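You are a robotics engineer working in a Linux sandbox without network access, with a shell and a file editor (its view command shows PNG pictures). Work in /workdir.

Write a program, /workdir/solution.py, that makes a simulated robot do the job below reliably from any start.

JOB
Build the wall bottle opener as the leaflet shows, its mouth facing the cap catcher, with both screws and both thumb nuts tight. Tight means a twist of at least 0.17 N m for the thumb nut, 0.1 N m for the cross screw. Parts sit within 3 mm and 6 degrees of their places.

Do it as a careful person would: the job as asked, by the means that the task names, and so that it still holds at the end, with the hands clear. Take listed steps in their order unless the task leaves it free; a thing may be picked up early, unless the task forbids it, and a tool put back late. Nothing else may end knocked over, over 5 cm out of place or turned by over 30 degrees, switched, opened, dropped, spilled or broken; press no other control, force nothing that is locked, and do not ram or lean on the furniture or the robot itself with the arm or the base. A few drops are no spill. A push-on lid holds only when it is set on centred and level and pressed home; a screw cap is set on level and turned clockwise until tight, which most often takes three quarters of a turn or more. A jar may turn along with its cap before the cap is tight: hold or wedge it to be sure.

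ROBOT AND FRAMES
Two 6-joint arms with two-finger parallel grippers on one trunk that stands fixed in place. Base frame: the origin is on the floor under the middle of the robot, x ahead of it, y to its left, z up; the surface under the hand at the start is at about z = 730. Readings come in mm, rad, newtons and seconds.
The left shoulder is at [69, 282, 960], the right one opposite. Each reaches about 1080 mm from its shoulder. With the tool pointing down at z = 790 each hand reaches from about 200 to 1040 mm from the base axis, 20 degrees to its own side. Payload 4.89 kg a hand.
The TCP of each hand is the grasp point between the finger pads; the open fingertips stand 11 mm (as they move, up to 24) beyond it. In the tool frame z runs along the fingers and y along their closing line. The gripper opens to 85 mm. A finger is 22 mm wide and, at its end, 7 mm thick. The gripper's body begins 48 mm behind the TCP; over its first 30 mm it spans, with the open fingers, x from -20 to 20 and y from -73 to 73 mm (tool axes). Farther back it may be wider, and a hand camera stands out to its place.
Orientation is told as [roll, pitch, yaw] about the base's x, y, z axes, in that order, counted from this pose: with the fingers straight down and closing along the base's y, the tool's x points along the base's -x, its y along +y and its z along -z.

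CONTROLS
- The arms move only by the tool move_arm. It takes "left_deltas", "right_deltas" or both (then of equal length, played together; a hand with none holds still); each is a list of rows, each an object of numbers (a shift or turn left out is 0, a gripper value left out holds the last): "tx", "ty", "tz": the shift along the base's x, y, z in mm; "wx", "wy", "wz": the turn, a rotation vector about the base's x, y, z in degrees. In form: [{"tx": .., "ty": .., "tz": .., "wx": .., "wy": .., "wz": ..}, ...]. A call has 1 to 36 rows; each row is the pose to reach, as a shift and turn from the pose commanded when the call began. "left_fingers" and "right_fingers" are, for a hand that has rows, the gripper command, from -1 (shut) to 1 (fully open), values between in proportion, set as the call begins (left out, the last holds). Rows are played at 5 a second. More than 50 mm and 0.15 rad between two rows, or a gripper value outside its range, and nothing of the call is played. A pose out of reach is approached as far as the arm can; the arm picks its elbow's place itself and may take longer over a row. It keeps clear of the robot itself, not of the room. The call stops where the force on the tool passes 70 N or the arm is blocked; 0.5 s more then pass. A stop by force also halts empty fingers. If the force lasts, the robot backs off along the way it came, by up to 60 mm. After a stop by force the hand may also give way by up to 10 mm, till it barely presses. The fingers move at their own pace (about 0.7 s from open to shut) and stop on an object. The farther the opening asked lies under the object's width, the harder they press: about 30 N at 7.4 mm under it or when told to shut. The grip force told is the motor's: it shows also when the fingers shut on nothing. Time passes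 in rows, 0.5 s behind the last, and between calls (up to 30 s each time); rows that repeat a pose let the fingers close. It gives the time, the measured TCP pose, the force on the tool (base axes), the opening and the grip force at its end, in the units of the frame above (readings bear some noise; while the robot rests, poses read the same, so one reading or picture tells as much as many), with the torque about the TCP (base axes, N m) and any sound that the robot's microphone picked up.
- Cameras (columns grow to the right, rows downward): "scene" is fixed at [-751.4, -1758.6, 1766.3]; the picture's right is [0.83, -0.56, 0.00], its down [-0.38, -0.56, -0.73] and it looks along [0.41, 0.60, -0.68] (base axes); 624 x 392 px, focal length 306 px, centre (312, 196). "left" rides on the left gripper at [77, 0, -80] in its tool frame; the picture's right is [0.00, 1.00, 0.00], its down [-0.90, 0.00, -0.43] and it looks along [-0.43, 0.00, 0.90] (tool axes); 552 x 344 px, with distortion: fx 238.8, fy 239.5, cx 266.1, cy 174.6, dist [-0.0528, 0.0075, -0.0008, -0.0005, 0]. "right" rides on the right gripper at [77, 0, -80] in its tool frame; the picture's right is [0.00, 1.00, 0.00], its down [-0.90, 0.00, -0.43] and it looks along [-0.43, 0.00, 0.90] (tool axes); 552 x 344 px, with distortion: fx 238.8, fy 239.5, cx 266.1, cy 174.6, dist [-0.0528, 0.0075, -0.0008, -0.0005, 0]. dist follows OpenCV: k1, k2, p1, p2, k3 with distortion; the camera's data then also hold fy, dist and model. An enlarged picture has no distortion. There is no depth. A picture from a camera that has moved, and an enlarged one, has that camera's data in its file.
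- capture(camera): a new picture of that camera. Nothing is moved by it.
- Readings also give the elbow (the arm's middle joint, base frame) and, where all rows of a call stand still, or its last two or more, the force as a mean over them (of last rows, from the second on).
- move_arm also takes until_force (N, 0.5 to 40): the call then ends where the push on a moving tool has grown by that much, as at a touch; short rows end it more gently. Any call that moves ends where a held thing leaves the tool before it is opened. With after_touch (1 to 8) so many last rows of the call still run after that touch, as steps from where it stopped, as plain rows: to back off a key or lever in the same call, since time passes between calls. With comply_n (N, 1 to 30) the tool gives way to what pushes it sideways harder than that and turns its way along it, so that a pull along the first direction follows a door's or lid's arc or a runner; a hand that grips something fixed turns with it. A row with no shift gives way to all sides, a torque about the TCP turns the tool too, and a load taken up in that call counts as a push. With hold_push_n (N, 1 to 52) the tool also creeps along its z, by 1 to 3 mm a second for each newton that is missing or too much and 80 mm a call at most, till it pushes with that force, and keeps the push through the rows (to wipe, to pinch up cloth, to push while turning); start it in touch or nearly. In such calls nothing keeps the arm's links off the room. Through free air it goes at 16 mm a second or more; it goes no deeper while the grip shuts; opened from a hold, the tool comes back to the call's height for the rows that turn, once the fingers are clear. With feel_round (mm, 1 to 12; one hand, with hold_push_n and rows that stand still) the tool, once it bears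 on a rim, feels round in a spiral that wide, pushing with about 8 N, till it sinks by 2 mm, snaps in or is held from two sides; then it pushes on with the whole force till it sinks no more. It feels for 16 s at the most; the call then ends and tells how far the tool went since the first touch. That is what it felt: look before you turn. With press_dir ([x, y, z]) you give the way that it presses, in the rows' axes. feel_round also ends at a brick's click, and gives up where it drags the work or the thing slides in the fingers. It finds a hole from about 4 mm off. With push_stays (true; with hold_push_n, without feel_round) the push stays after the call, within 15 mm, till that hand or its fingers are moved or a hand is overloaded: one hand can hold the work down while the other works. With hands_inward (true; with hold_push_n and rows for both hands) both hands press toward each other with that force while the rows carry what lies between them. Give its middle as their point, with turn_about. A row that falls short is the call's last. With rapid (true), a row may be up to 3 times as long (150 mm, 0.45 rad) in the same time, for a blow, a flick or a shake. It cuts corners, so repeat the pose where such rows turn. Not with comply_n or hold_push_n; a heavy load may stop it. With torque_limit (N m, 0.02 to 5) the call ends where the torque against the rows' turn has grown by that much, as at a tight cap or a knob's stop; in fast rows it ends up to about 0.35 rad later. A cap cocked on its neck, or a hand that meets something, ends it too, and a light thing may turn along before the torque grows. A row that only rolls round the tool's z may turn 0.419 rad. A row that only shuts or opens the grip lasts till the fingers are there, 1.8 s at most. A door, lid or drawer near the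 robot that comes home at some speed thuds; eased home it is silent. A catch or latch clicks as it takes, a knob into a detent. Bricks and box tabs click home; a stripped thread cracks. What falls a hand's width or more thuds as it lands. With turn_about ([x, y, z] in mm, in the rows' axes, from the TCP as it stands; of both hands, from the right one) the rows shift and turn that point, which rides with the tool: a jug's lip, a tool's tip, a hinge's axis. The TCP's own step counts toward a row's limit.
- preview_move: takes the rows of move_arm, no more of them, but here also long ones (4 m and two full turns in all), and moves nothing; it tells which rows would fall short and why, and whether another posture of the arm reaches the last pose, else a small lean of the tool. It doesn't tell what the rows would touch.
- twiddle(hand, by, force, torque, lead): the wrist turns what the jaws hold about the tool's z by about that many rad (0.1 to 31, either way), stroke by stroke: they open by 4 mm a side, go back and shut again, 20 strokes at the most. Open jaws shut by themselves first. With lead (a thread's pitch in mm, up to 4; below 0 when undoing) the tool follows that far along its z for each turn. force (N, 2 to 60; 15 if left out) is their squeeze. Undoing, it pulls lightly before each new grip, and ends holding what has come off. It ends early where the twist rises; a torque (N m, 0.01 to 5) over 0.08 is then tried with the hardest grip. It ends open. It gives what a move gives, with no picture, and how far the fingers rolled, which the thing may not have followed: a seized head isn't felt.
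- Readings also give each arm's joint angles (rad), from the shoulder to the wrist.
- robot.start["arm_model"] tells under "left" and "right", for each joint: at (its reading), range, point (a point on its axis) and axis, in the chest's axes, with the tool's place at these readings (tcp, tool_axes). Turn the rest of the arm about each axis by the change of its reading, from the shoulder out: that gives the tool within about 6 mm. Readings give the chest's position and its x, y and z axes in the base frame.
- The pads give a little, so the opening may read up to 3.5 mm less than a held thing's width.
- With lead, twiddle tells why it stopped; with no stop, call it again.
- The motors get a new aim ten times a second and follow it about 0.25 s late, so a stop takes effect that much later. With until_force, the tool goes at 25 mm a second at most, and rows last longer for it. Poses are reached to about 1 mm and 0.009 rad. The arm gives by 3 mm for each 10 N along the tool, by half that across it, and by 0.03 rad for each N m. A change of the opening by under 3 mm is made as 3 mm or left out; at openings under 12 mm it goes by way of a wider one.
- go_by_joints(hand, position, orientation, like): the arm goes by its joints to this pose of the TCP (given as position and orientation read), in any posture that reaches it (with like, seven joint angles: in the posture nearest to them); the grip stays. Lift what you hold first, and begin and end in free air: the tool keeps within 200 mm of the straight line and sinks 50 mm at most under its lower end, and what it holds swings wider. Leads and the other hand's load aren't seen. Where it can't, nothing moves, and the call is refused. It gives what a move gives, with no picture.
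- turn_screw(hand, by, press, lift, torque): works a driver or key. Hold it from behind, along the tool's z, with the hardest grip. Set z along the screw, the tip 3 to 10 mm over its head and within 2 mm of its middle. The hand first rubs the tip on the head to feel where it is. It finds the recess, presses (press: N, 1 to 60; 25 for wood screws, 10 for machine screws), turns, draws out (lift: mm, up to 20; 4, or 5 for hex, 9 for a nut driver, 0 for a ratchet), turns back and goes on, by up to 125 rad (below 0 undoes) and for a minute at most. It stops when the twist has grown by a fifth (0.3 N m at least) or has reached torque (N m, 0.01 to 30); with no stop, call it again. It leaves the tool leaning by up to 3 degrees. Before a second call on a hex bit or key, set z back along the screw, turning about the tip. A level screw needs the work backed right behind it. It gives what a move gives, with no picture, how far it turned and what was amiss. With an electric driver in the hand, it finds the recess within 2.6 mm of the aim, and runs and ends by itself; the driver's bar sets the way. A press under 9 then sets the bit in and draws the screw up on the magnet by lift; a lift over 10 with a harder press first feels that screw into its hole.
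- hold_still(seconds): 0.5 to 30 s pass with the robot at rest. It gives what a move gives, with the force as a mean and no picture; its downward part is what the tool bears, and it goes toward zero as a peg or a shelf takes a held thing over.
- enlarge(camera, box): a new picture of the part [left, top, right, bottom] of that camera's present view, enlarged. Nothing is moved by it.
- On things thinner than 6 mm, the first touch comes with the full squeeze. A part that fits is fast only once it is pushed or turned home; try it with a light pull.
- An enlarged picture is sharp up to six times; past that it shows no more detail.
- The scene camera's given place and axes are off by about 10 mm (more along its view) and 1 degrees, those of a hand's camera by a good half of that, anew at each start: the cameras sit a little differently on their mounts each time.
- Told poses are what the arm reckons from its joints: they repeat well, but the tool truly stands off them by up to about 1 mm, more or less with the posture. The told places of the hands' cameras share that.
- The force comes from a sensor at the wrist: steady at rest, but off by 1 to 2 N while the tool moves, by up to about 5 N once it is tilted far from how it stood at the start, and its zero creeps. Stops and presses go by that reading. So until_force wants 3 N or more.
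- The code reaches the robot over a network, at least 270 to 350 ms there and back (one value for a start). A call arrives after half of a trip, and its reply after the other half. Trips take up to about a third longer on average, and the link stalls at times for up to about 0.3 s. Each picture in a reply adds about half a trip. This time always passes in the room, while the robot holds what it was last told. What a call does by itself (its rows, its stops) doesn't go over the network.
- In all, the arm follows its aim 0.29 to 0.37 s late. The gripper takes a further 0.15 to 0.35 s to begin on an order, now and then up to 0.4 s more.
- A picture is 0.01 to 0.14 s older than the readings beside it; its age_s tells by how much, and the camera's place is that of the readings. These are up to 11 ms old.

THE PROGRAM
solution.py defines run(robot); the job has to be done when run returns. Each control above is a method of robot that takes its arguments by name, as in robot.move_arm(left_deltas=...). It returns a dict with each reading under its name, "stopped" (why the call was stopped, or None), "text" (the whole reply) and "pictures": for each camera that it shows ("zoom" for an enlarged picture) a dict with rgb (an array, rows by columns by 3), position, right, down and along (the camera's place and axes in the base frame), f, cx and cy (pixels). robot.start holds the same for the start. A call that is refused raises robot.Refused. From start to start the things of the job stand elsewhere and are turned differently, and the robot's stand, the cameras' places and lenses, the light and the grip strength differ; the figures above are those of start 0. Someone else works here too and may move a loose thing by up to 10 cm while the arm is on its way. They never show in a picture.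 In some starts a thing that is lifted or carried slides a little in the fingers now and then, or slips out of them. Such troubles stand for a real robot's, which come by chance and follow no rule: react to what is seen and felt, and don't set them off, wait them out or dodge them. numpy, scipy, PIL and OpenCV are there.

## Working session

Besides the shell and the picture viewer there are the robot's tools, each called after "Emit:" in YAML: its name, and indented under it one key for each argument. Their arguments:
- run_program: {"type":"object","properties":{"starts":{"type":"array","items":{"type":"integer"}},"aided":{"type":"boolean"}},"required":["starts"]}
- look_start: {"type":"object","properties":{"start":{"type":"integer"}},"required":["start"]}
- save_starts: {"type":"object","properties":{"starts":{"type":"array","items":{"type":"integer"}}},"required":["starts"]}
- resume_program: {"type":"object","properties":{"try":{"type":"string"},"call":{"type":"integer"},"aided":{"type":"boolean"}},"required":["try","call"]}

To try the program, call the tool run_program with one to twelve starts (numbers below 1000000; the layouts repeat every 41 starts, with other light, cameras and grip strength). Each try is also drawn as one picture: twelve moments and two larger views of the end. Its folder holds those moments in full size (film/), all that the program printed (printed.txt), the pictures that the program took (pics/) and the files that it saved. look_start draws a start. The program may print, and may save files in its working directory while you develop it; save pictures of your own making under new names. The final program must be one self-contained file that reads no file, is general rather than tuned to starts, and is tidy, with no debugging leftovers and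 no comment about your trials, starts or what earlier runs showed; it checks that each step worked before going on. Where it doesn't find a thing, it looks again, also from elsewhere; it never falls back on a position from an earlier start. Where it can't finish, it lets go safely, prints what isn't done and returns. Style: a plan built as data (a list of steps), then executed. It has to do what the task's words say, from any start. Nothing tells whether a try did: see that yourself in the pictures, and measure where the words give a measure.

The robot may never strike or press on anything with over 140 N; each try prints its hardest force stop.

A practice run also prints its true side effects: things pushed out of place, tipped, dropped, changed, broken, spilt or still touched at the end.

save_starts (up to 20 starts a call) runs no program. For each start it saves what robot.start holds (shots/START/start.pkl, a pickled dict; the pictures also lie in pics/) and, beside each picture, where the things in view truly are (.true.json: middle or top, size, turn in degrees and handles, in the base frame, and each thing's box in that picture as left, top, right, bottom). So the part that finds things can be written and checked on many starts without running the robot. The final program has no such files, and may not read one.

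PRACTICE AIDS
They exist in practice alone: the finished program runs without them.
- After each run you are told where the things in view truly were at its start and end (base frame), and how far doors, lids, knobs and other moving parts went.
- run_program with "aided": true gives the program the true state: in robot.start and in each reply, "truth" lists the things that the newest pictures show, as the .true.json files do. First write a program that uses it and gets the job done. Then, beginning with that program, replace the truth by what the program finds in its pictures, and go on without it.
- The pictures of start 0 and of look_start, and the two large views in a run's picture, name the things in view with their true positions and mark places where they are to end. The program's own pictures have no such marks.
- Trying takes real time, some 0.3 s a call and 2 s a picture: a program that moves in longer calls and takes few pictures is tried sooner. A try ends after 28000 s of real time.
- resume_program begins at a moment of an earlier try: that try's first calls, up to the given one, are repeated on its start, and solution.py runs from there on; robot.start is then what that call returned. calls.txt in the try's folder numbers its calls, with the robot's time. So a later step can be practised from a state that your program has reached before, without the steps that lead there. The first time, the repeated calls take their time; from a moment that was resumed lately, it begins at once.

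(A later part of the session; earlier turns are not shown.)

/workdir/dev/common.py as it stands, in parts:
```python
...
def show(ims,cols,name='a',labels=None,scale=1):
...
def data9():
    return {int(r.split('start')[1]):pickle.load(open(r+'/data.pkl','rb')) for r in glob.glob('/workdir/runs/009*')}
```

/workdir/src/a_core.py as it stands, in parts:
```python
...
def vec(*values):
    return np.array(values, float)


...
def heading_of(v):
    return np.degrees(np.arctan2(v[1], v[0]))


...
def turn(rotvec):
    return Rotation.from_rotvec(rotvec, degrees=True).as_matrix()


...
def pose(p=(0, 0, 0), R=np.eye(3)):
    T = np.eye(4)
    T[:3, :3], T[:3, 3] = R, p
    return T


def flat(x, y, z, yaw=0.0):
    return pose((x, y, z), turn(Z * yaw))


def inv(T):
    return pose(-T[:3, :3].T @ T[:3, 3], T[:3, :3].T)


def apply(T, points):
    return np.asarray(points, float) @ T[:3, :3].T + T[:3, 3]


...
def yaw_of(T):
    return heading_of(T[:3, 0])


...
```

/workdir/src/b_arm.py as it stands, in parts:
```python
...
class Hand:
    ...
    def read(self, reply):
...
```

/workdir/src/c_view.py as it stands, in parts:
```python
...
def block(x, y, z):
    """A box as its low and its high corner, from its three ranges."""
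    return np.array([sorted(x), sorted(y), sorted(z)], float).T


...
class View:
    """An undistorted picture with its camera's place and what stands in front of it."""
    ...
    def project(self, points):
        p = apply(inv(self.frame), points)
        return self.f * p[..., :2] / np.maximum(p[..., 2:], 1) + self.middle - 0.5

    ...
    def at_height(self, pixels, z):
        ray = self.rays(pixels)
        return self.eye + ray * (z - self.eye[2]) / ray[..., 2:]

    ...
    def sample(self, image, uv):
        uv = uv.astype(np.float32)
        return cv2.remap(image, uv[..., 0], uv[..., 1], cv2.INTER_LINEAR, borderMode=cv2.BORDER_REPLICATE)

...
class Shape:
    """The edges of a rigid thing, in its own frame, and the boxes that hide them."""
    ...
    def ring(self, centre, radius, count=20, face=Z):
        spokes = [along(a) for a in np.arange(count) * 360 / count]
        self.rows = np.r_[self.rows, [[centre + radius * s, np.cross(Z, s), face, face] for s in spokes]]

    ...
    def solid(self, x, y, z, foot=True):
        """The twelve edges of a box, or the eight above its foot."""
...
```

View /workdir/pics/a.png

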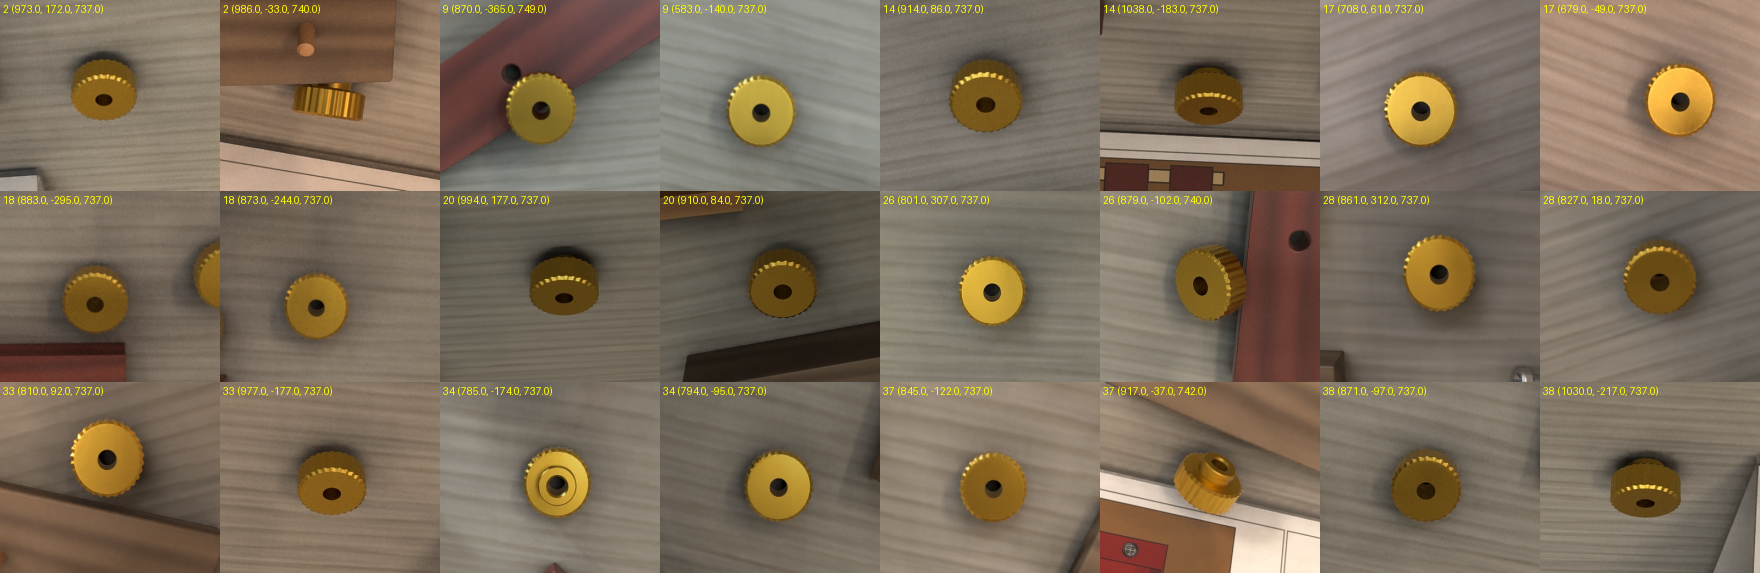

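View /workdir/pics/b.png

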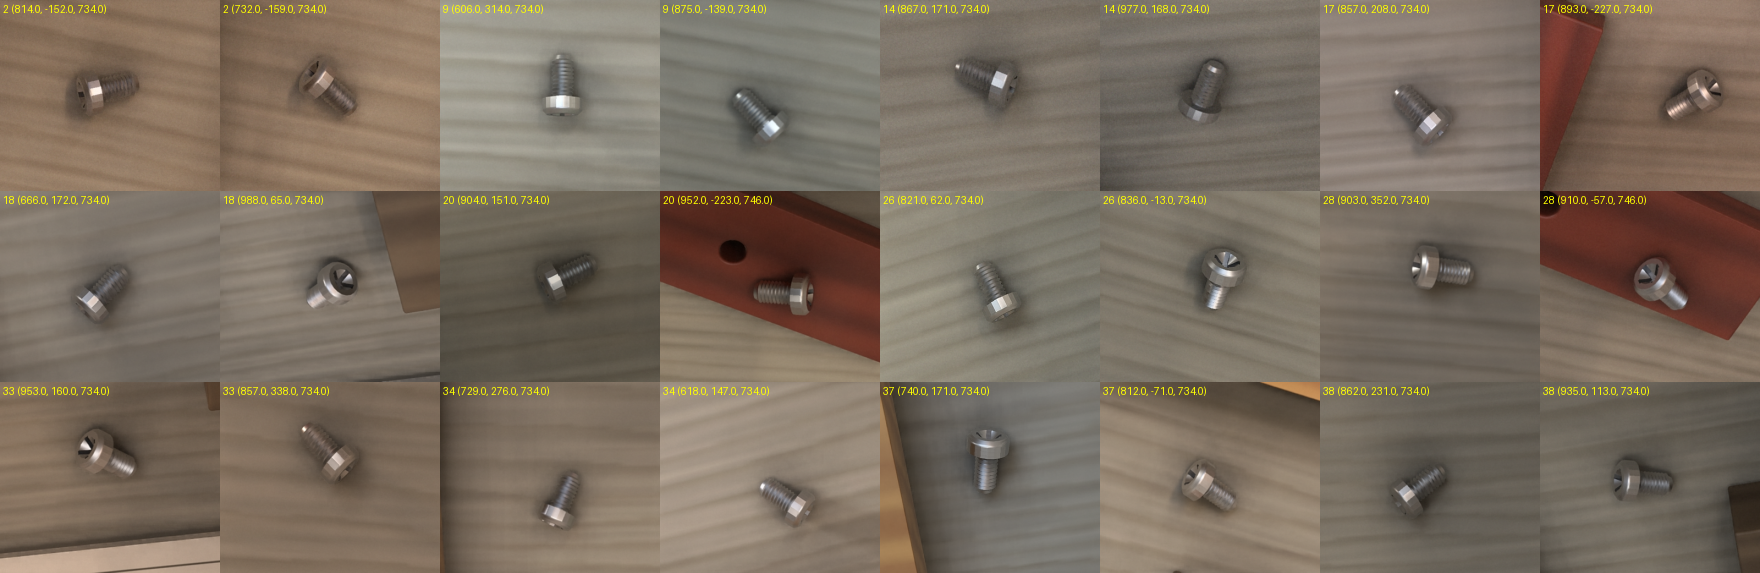

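```bash
cd /workdir
cat > dev/dims.py <<'E'
exec(open('/workdir/dev/common.py').read())
cal=pickle.load(open('/tmp/cal.pkl','rb')); pickle.dump(cal,open('/workdir/dev/cal8.pkl','wb'))
eL=cal['/workdir/runs/008_start0','left'][0]; eR=cal['/workdir/runs/008_start0','right'][0]
def V(run,n,e): return View(pickle.load(open(f'/workdir/runs/{run}_start0/{n}.pkl','rb')),e,85)
def plane_img(v,T,u,w,res,grid):
    U,W=np.meshgrid(np.arange(u[0],u[1],1/res),np.arange(w[0],w[1],1/res))
    im=v.sample(v.rgb,v.project(apply(T,np.stack([U,W,0*U],-1)))); g=int(res*grid)
    im[::g,::5]=(0,255,255); im[::5,::g]=(0,255,255); return im
ov=[V('007',f'o{i}',eL) for i in range(4)]
S=Shape(); S.solid((-26,26),(-40,40),(0,4)); S.boxes.append(block((-22,22),(-20,20),(4,33)))
for s in (-1,1): S.ring(vec(0,31*s,4),3.3)
f=fit(ov,S,flat(544,289,730,145),LEVEL); T=f.pose; print(T[:3,3],yaw_of(T),f.support, [apply(inv(T),v.eye) for v in ov])
sg=np.sign(apply(inv(T),ov[2].eye)[1])
a=plane_img(ov[2],T@pose((0,20*sg,0),np.column_stack([X,-Z,Y])),(-30,30),(-35,5),9,5)
b=plane_img(ov[1],T@pose((22,0,0),np.column_stack([Y,-Z,X])),(-30,30),(-35,5),9,5)
b2=plane_img(ov[0],T@pose((0,0,4)),(-30,30),(5,45),9,5)
pv=[V('006',f'p{i}',eR) for i in range(4)]
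S=Shape(); S.solid((-5,5),(-52,52),(0,56)); S.rows=S.rows[S.rows[:,0,2]<50]
f=fit(pv,S,flat(615,-180,738,-75),FLAT,(3,2,1,.7,.7)); T=f.pose; print(T[:3,3],yaw_of(T),f.support)
c=plane_img(pv[1],T@pose((-5,0,0),np.column_stack([Y,-Z,X])),(-55,55),(-60,10),5,5)
dv=[V('007','d0',eL),V('007','d1',eL)]
d=plane_img(dv[0],flat(827,419,745,-20),(-110,110),(-20,20),5,10)
sv=V('007','s0',eL); p=sv.at_height([[551-822+552+0,346-485+347],[551-740+552,346-505+347]],734.5); 
hd=heading_of(p[1]-p[0]); Ts=pose(np.r_[p[0,:2],735.],turn(Z*hd)@turn(Y*16))
e=plane_img(sv,Ts,(-8,14),(-8,8),24,2)
n1=V('007','n0',eL); pc=n1.at_height([551-250,346-(1174-1041)],745); g=plane_img(n1,pose(pc),(-20,20),(-14,14),13,2)
show([a,b,b2,c,e,g,d[:,:550],d[:,550:]],3)
E
python dev/dims.py
```

```text
[542.93 288.64 730.6 ] 145.60822675446911 0.783450722694397 [array([ -1.09,  -3.73, 215.39]), array([188.42,  -0.22, 150.36]), array([  1.33, 186.73, 150.06]), array([-187.82,    0.72,  149.76])]
[ 615.6  -179.65  738.  ] -74.61402137672448 0.39042600989341736
```

View /workdir/pics/a.png

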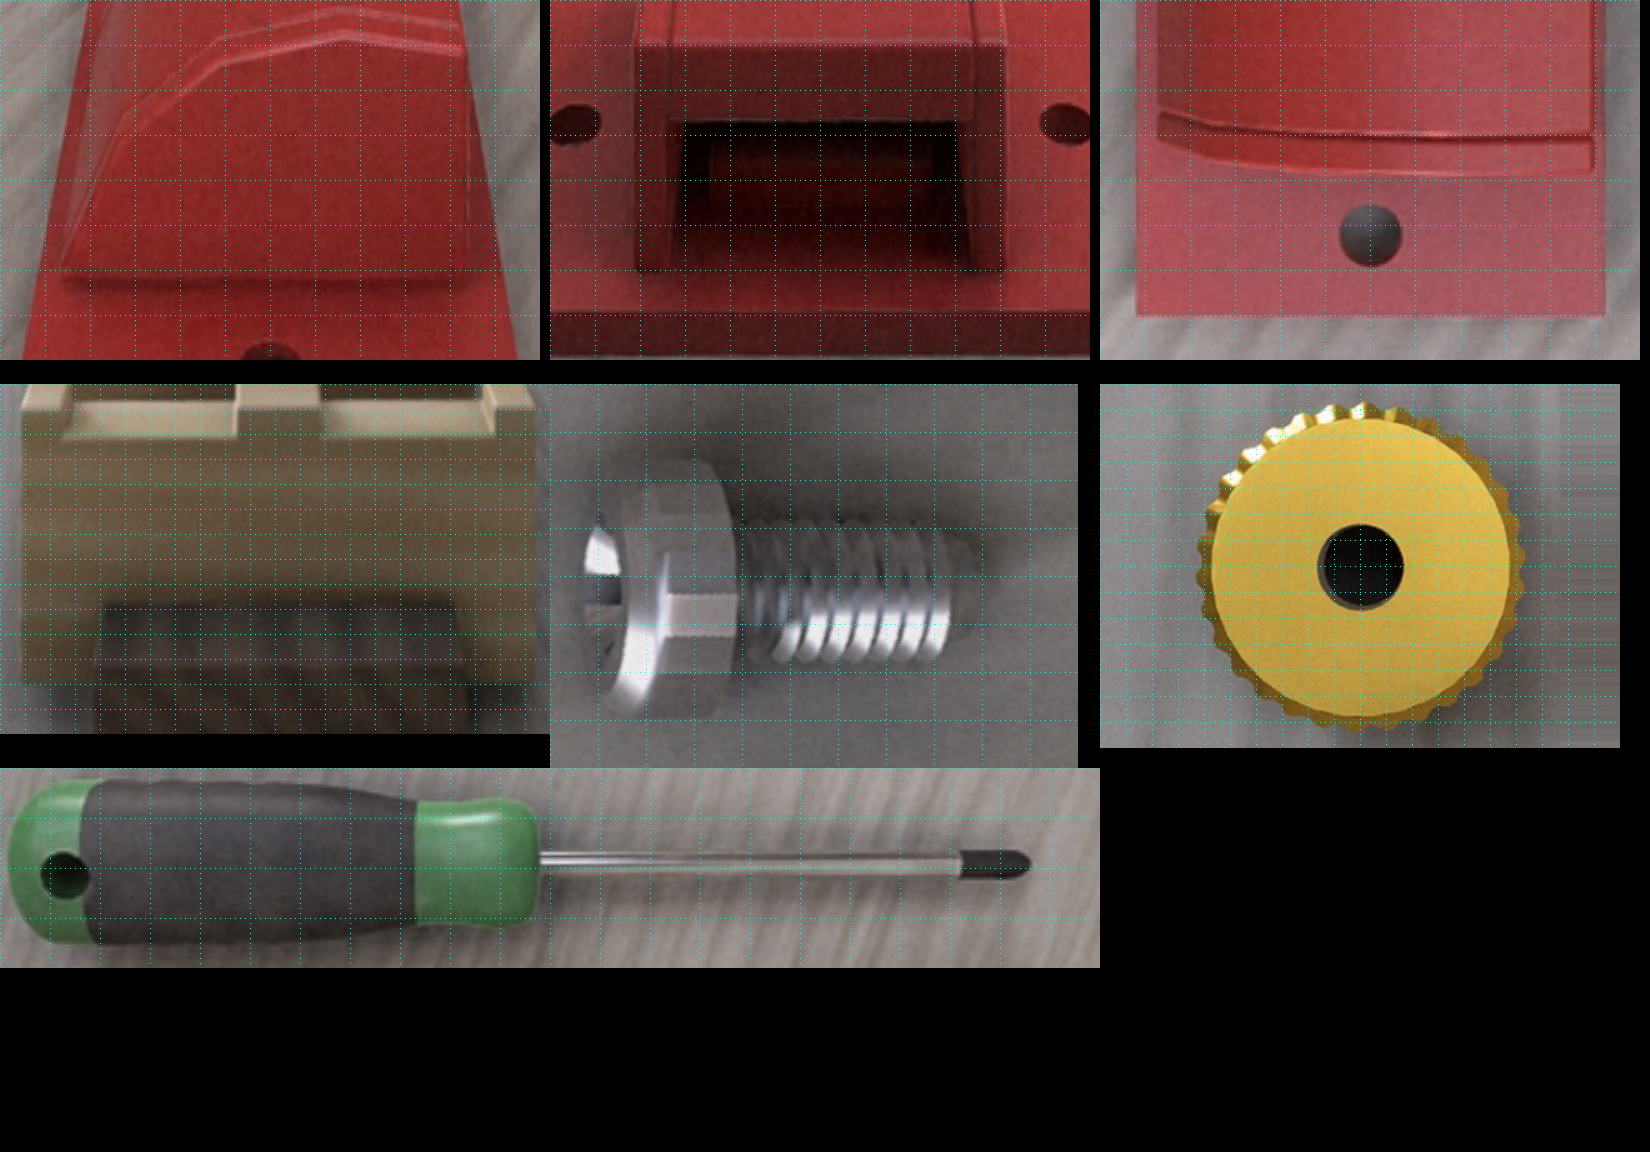

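```bash
cd /workdir && ls && wc -l src/* dev/*.py
```

```text
dev
pics
runs
shots
solution.py
src
start0
   94 src/a_core.py
  100 src/b_arm.py
  202 src/c_view.py
   39 dev/base.py
   42 dev/cal1.py
   42 dev/cal2.py
   38 dev/cal3.py
    8 dev/cl.py
   36 dev/collect1.py
   55 dev/collect2.py
   22 dev/common.py
   27 dev/dims.py
   14 dev/kin.py
  194 dev/lib0.py
   10 dev/mont.py
   11 dev/mos.py
   15 dev/stats.py
   13 dev/tile.py
  962 total
```

```bash
cd /workdir && cat src/a_core.py src/b_arm.py
```

```text
"""Builds the wall bottle opener: opener, screws, catcher panels, slats and thumb nuts, in the leaflet's order."""
import itertools
from dataclasses import dataclass, field

import cv2
import numpy as np
from scipy import ndimage
from scipy.optimize import least_squares
from scipy.spatial.transform import Rotation

# ---------------------------------------------------------------------------------------------------------------------
# Poses (4 x 4 matrices, mm and degrees)
# ---------------------------------------------------------------------------------------------------------------------

TABLE = 730.0
X, Y, Z = np.eye(3)
TOOL_DOWN = np.diag([-1.0, 1.0, -1.0])


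class Setback(Exception):
    """An attempt did not work out; the step may be tried again."""


def vec(*values):
    return np.array(values, float)


def unit(v):
    return v / np.maximum(np.linalg.norm(v, axis=-1, keepdims=True), 1e-12)


def wrap(angle, period=360.0):
    return (angle + period / 2) % period - period / 2


def along(heading):
    return vec(np.cos(np.radians(heading)), np.sin(np.radians(heading)), 0)


def heading_of(v):
    return np.degrees(np.arctan2(v[1], v[0]))


def angle_between(a, b):
    return np.degrees(np.arccos(np.clip(unit(a) @ unit(b), -1, 1)))


def turn(rotvec):
    return Rotation.from_rotvec(rotvec, degrees=True).as_matrix()


def rotvec_of(R):
    return Rotation.from_matrix(R).as_rotvec(degrees=True)


def swing(a, b):
    """The least rotation that takes direction a to direction b."""
    return turn(unit(np.cross(a, b)) * angle_between(a, b))


def pose(p=(0, 0, 0), R=np.eye(3)):
    T = np.eye(4)
    T[:3, :3], T[:3, 3] = R, p
    return T


def flat(x, y, z, yaw=0.0):
    return pose((x, y, z), turn(Z * yaw))


def inv(T):
    return pose(-T[:3, :3].T @ T[:3, 3], T[:3, :3].T)


def apply(T, points):
    return np.asarray(points, float) @ T[:3, :3].T + T[:3, 3]


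def shifted(T, shift):
    return pose(T[:3, 3] + shift, T[:3, :3])


def yaw_of(T):
    return heading_of(T[:3, 0])


def tool_axes(yaw=0.0, lean=0.0, toward=0.0):
    """Fingers down and turned by yaw, then leaned so that they point toward a heading."""
    return turn(-lean * along(toward + 90)) @ turn(Z * yaw) @ TOOL_DOWN


def gap(A, B):
    """The distance and the angle between two poses."""
    return np.linalg.norm(A[:3, 3] - B[:3, 3]), np.linalg.norm(rotvec_of(A[:3, :3] @ B[:3, :3].T))


# ---------------------------------------------------------------------------------------------------------------------
# Arms
# ---------------------------------------------------------------------------------------------------------------------

UPPER_ARM, FOREARM, WRIST_SIDE, WRIST_LINK, WRIST_TO_TCP = 425.0, 392.0, 134.0, 100.0, 242.0
MAX_OPENING = 85.0
CAMERA_MOUNT = pose((77, 0, -80), np.column_stack([Y, unit(vec(-0.9027, 0, -0.4303)), unit(vec(-0.4303, 0, 0.9027))]))


def fingertip(opening):
    """How far the fingertips stand beyond the TCP."""
    return float(np.interp(opening, [0, 12, 25, 42, 64, 85], [24.3, 24.2, 23.5, 21.6, 17.4, 11.0]))


class Hand:
    """One arm with its gripper and camera."""

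    def __init__(self, robot, side):
        self.robot, self.side = robot, side
        self.sign = 1 if side == "left" else -1
        self.base = np.array(robot.start["chest position"]) + robot.start["arm_model"][side]["point"][0]
        self.lens_error = np.eye(4)
        self.read(robot.start)
        self.aim = self.pose

    def read(self, reply):
        self.reply = reply
        R = Rotation.from_euler("xyz", reply[self.side + "_orientation"]).as_matrix() @ TOOL_DOWN
        self.pose = pose(reply[self.side + "_position"], R)
        self.force = np.array(reply.get(self.side + "_mean force", reply[self.side + "_wrist_force"]))
        self.opening = reply[self.side + "_opening"]
        self.squeeze = reply[self.side + "_gripper_force"]
        return reply

    def posture(self, T):
        """The arm's heading, stretch, wrist bend, wrist tilt and wrist roll for a tool pose."""
        z = T[:3, 2]
        wrist = T[:3, 3] - WRIST_TO_TCP * z - self.base
        radius = max(np.hypot(*wrist[:2]), WRIST_SIDE + 1)
        heading = heading_of(wrist) + self.sign * np.degrees(np.arcsin(WRIST_SIDE / radius))
        ahead, side = along(heading), along(heading + 90)
        link = unit(np.cross(z, side))
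        stretch = np.hypot(wrist @ ahead - WRIST_LINK * link @ ahead, wrist[2] - WRIST_LINK * link[2])
        bend = np.degrees(np.arctan2(link[2], link @ ahead))
        roll = np.degrees(np.arctan2(T[:3, 1] @ -link, -T[:3, 0] @ link))
        return heading, stretch, bend, np.degrees(np.arcsin(np.clip(z @ side, -1, 1))), roll

    def reaches(self, T, spare=0.0):
        _, stretch, bend, tilt, roll = self.posture(T)
        return (270 + spare < stretch < UPPER_ARM + FOREARM - 6 - spare and -60 < bend < 100 and abs(tilt) < 72
                and abs(roll) < 170 - spare / 2)

    def between(self, A, B, step, angle_step):
        """Poses from A to B on a straight line; the hand rolls the way that its wrist allows."""
        lean = rotvec_of(swing(A[:3, 2], B[:3, 2]))
        twist = rotvec_of((turn(lean) @ A[:3, :3]).T @ B[:3, :3])[2]
        shift = B[:3, 3] - A[:3, 3]
        untwisted = pose(B[:3, 3], turn(lean) @ A[:3, :3])
        roll = self.posture(A)[4]
        roll += wrap(self.posture(untwisted)[4] - roll)
        twist -= 360 * round((self.posture(B)[4] - (roll - twist)) / 360)
        count = max(1, int(np.ceil(max(np.linalg.norm(shift) / step, np.hypot(np.linalg.norm(lean), twist) / angle_step))))
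        return [pose(A[:3, 3] + s * shift, turn(s * lean) @ A[:3, :3] @ turn(Z * s * twist))
                for s in np.arange(1, count + 1) / count]

    def play(self, poses, opening=None, **options):
        """One call of move_arm through these poses."""
        rows = [dict(zip(("tx", "ty", "tz", "wx", "wy", "wz"),
                         map(float, np.r_[T[:3, 3] - self.aim[:3, 3], rotvec_of(T[:3, :3] @ self.aim[:3, :3].T)])))
                for T in poses]
        options[self.side + "_deltas"] = rows
        if opening is not None:
            options[self.side + "_fingers"] = float(np.clip(2 * opening / MAX_OPENING - 1, -1, 1))
        reply = self.read(self.robot.move_arm(**options))
        distance, angle = gap(self.pose, poses[-1])
        self.aim = self.pose if reply["stopped"] or distance > 3 or angle > 2 else poses[-1]
        return reply

    def move(self, *goals, step=45.0, angle_step=8.0, opening=None):
        """Moves through free air by way of these poses, and checks that the hand got there."""
        path, last = [], self.aim
        for goal in goals:
            path += self.between(last, goal, step, angle_step)
            last = goal
        while path:
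            count = next((i for i, T in enumerate(path[:36]) if gap(T, self.aim)[1] > 160), 36)
            reply = self.play(path[:count], opening)
            distance, angle = gap(self.pose, path[:count][-1])
            if reply["stopped"] or distance > 5 or angle > 3:
                raise Setback(f"the {self.side} hand fell short by {distance:.0f} mm ({reply['stopped']})")
            path, opening = path[count:], None

    def picture(self, box=None):
        if box is None:
            reply = self.robot.capture(camera=self.side)
        else:
            reply = self.robot.enlarge(camera=self.side, box=[int(round(v)) for v in box])
        return reply["pictures"][self.side if box is None else "zoom"]
```

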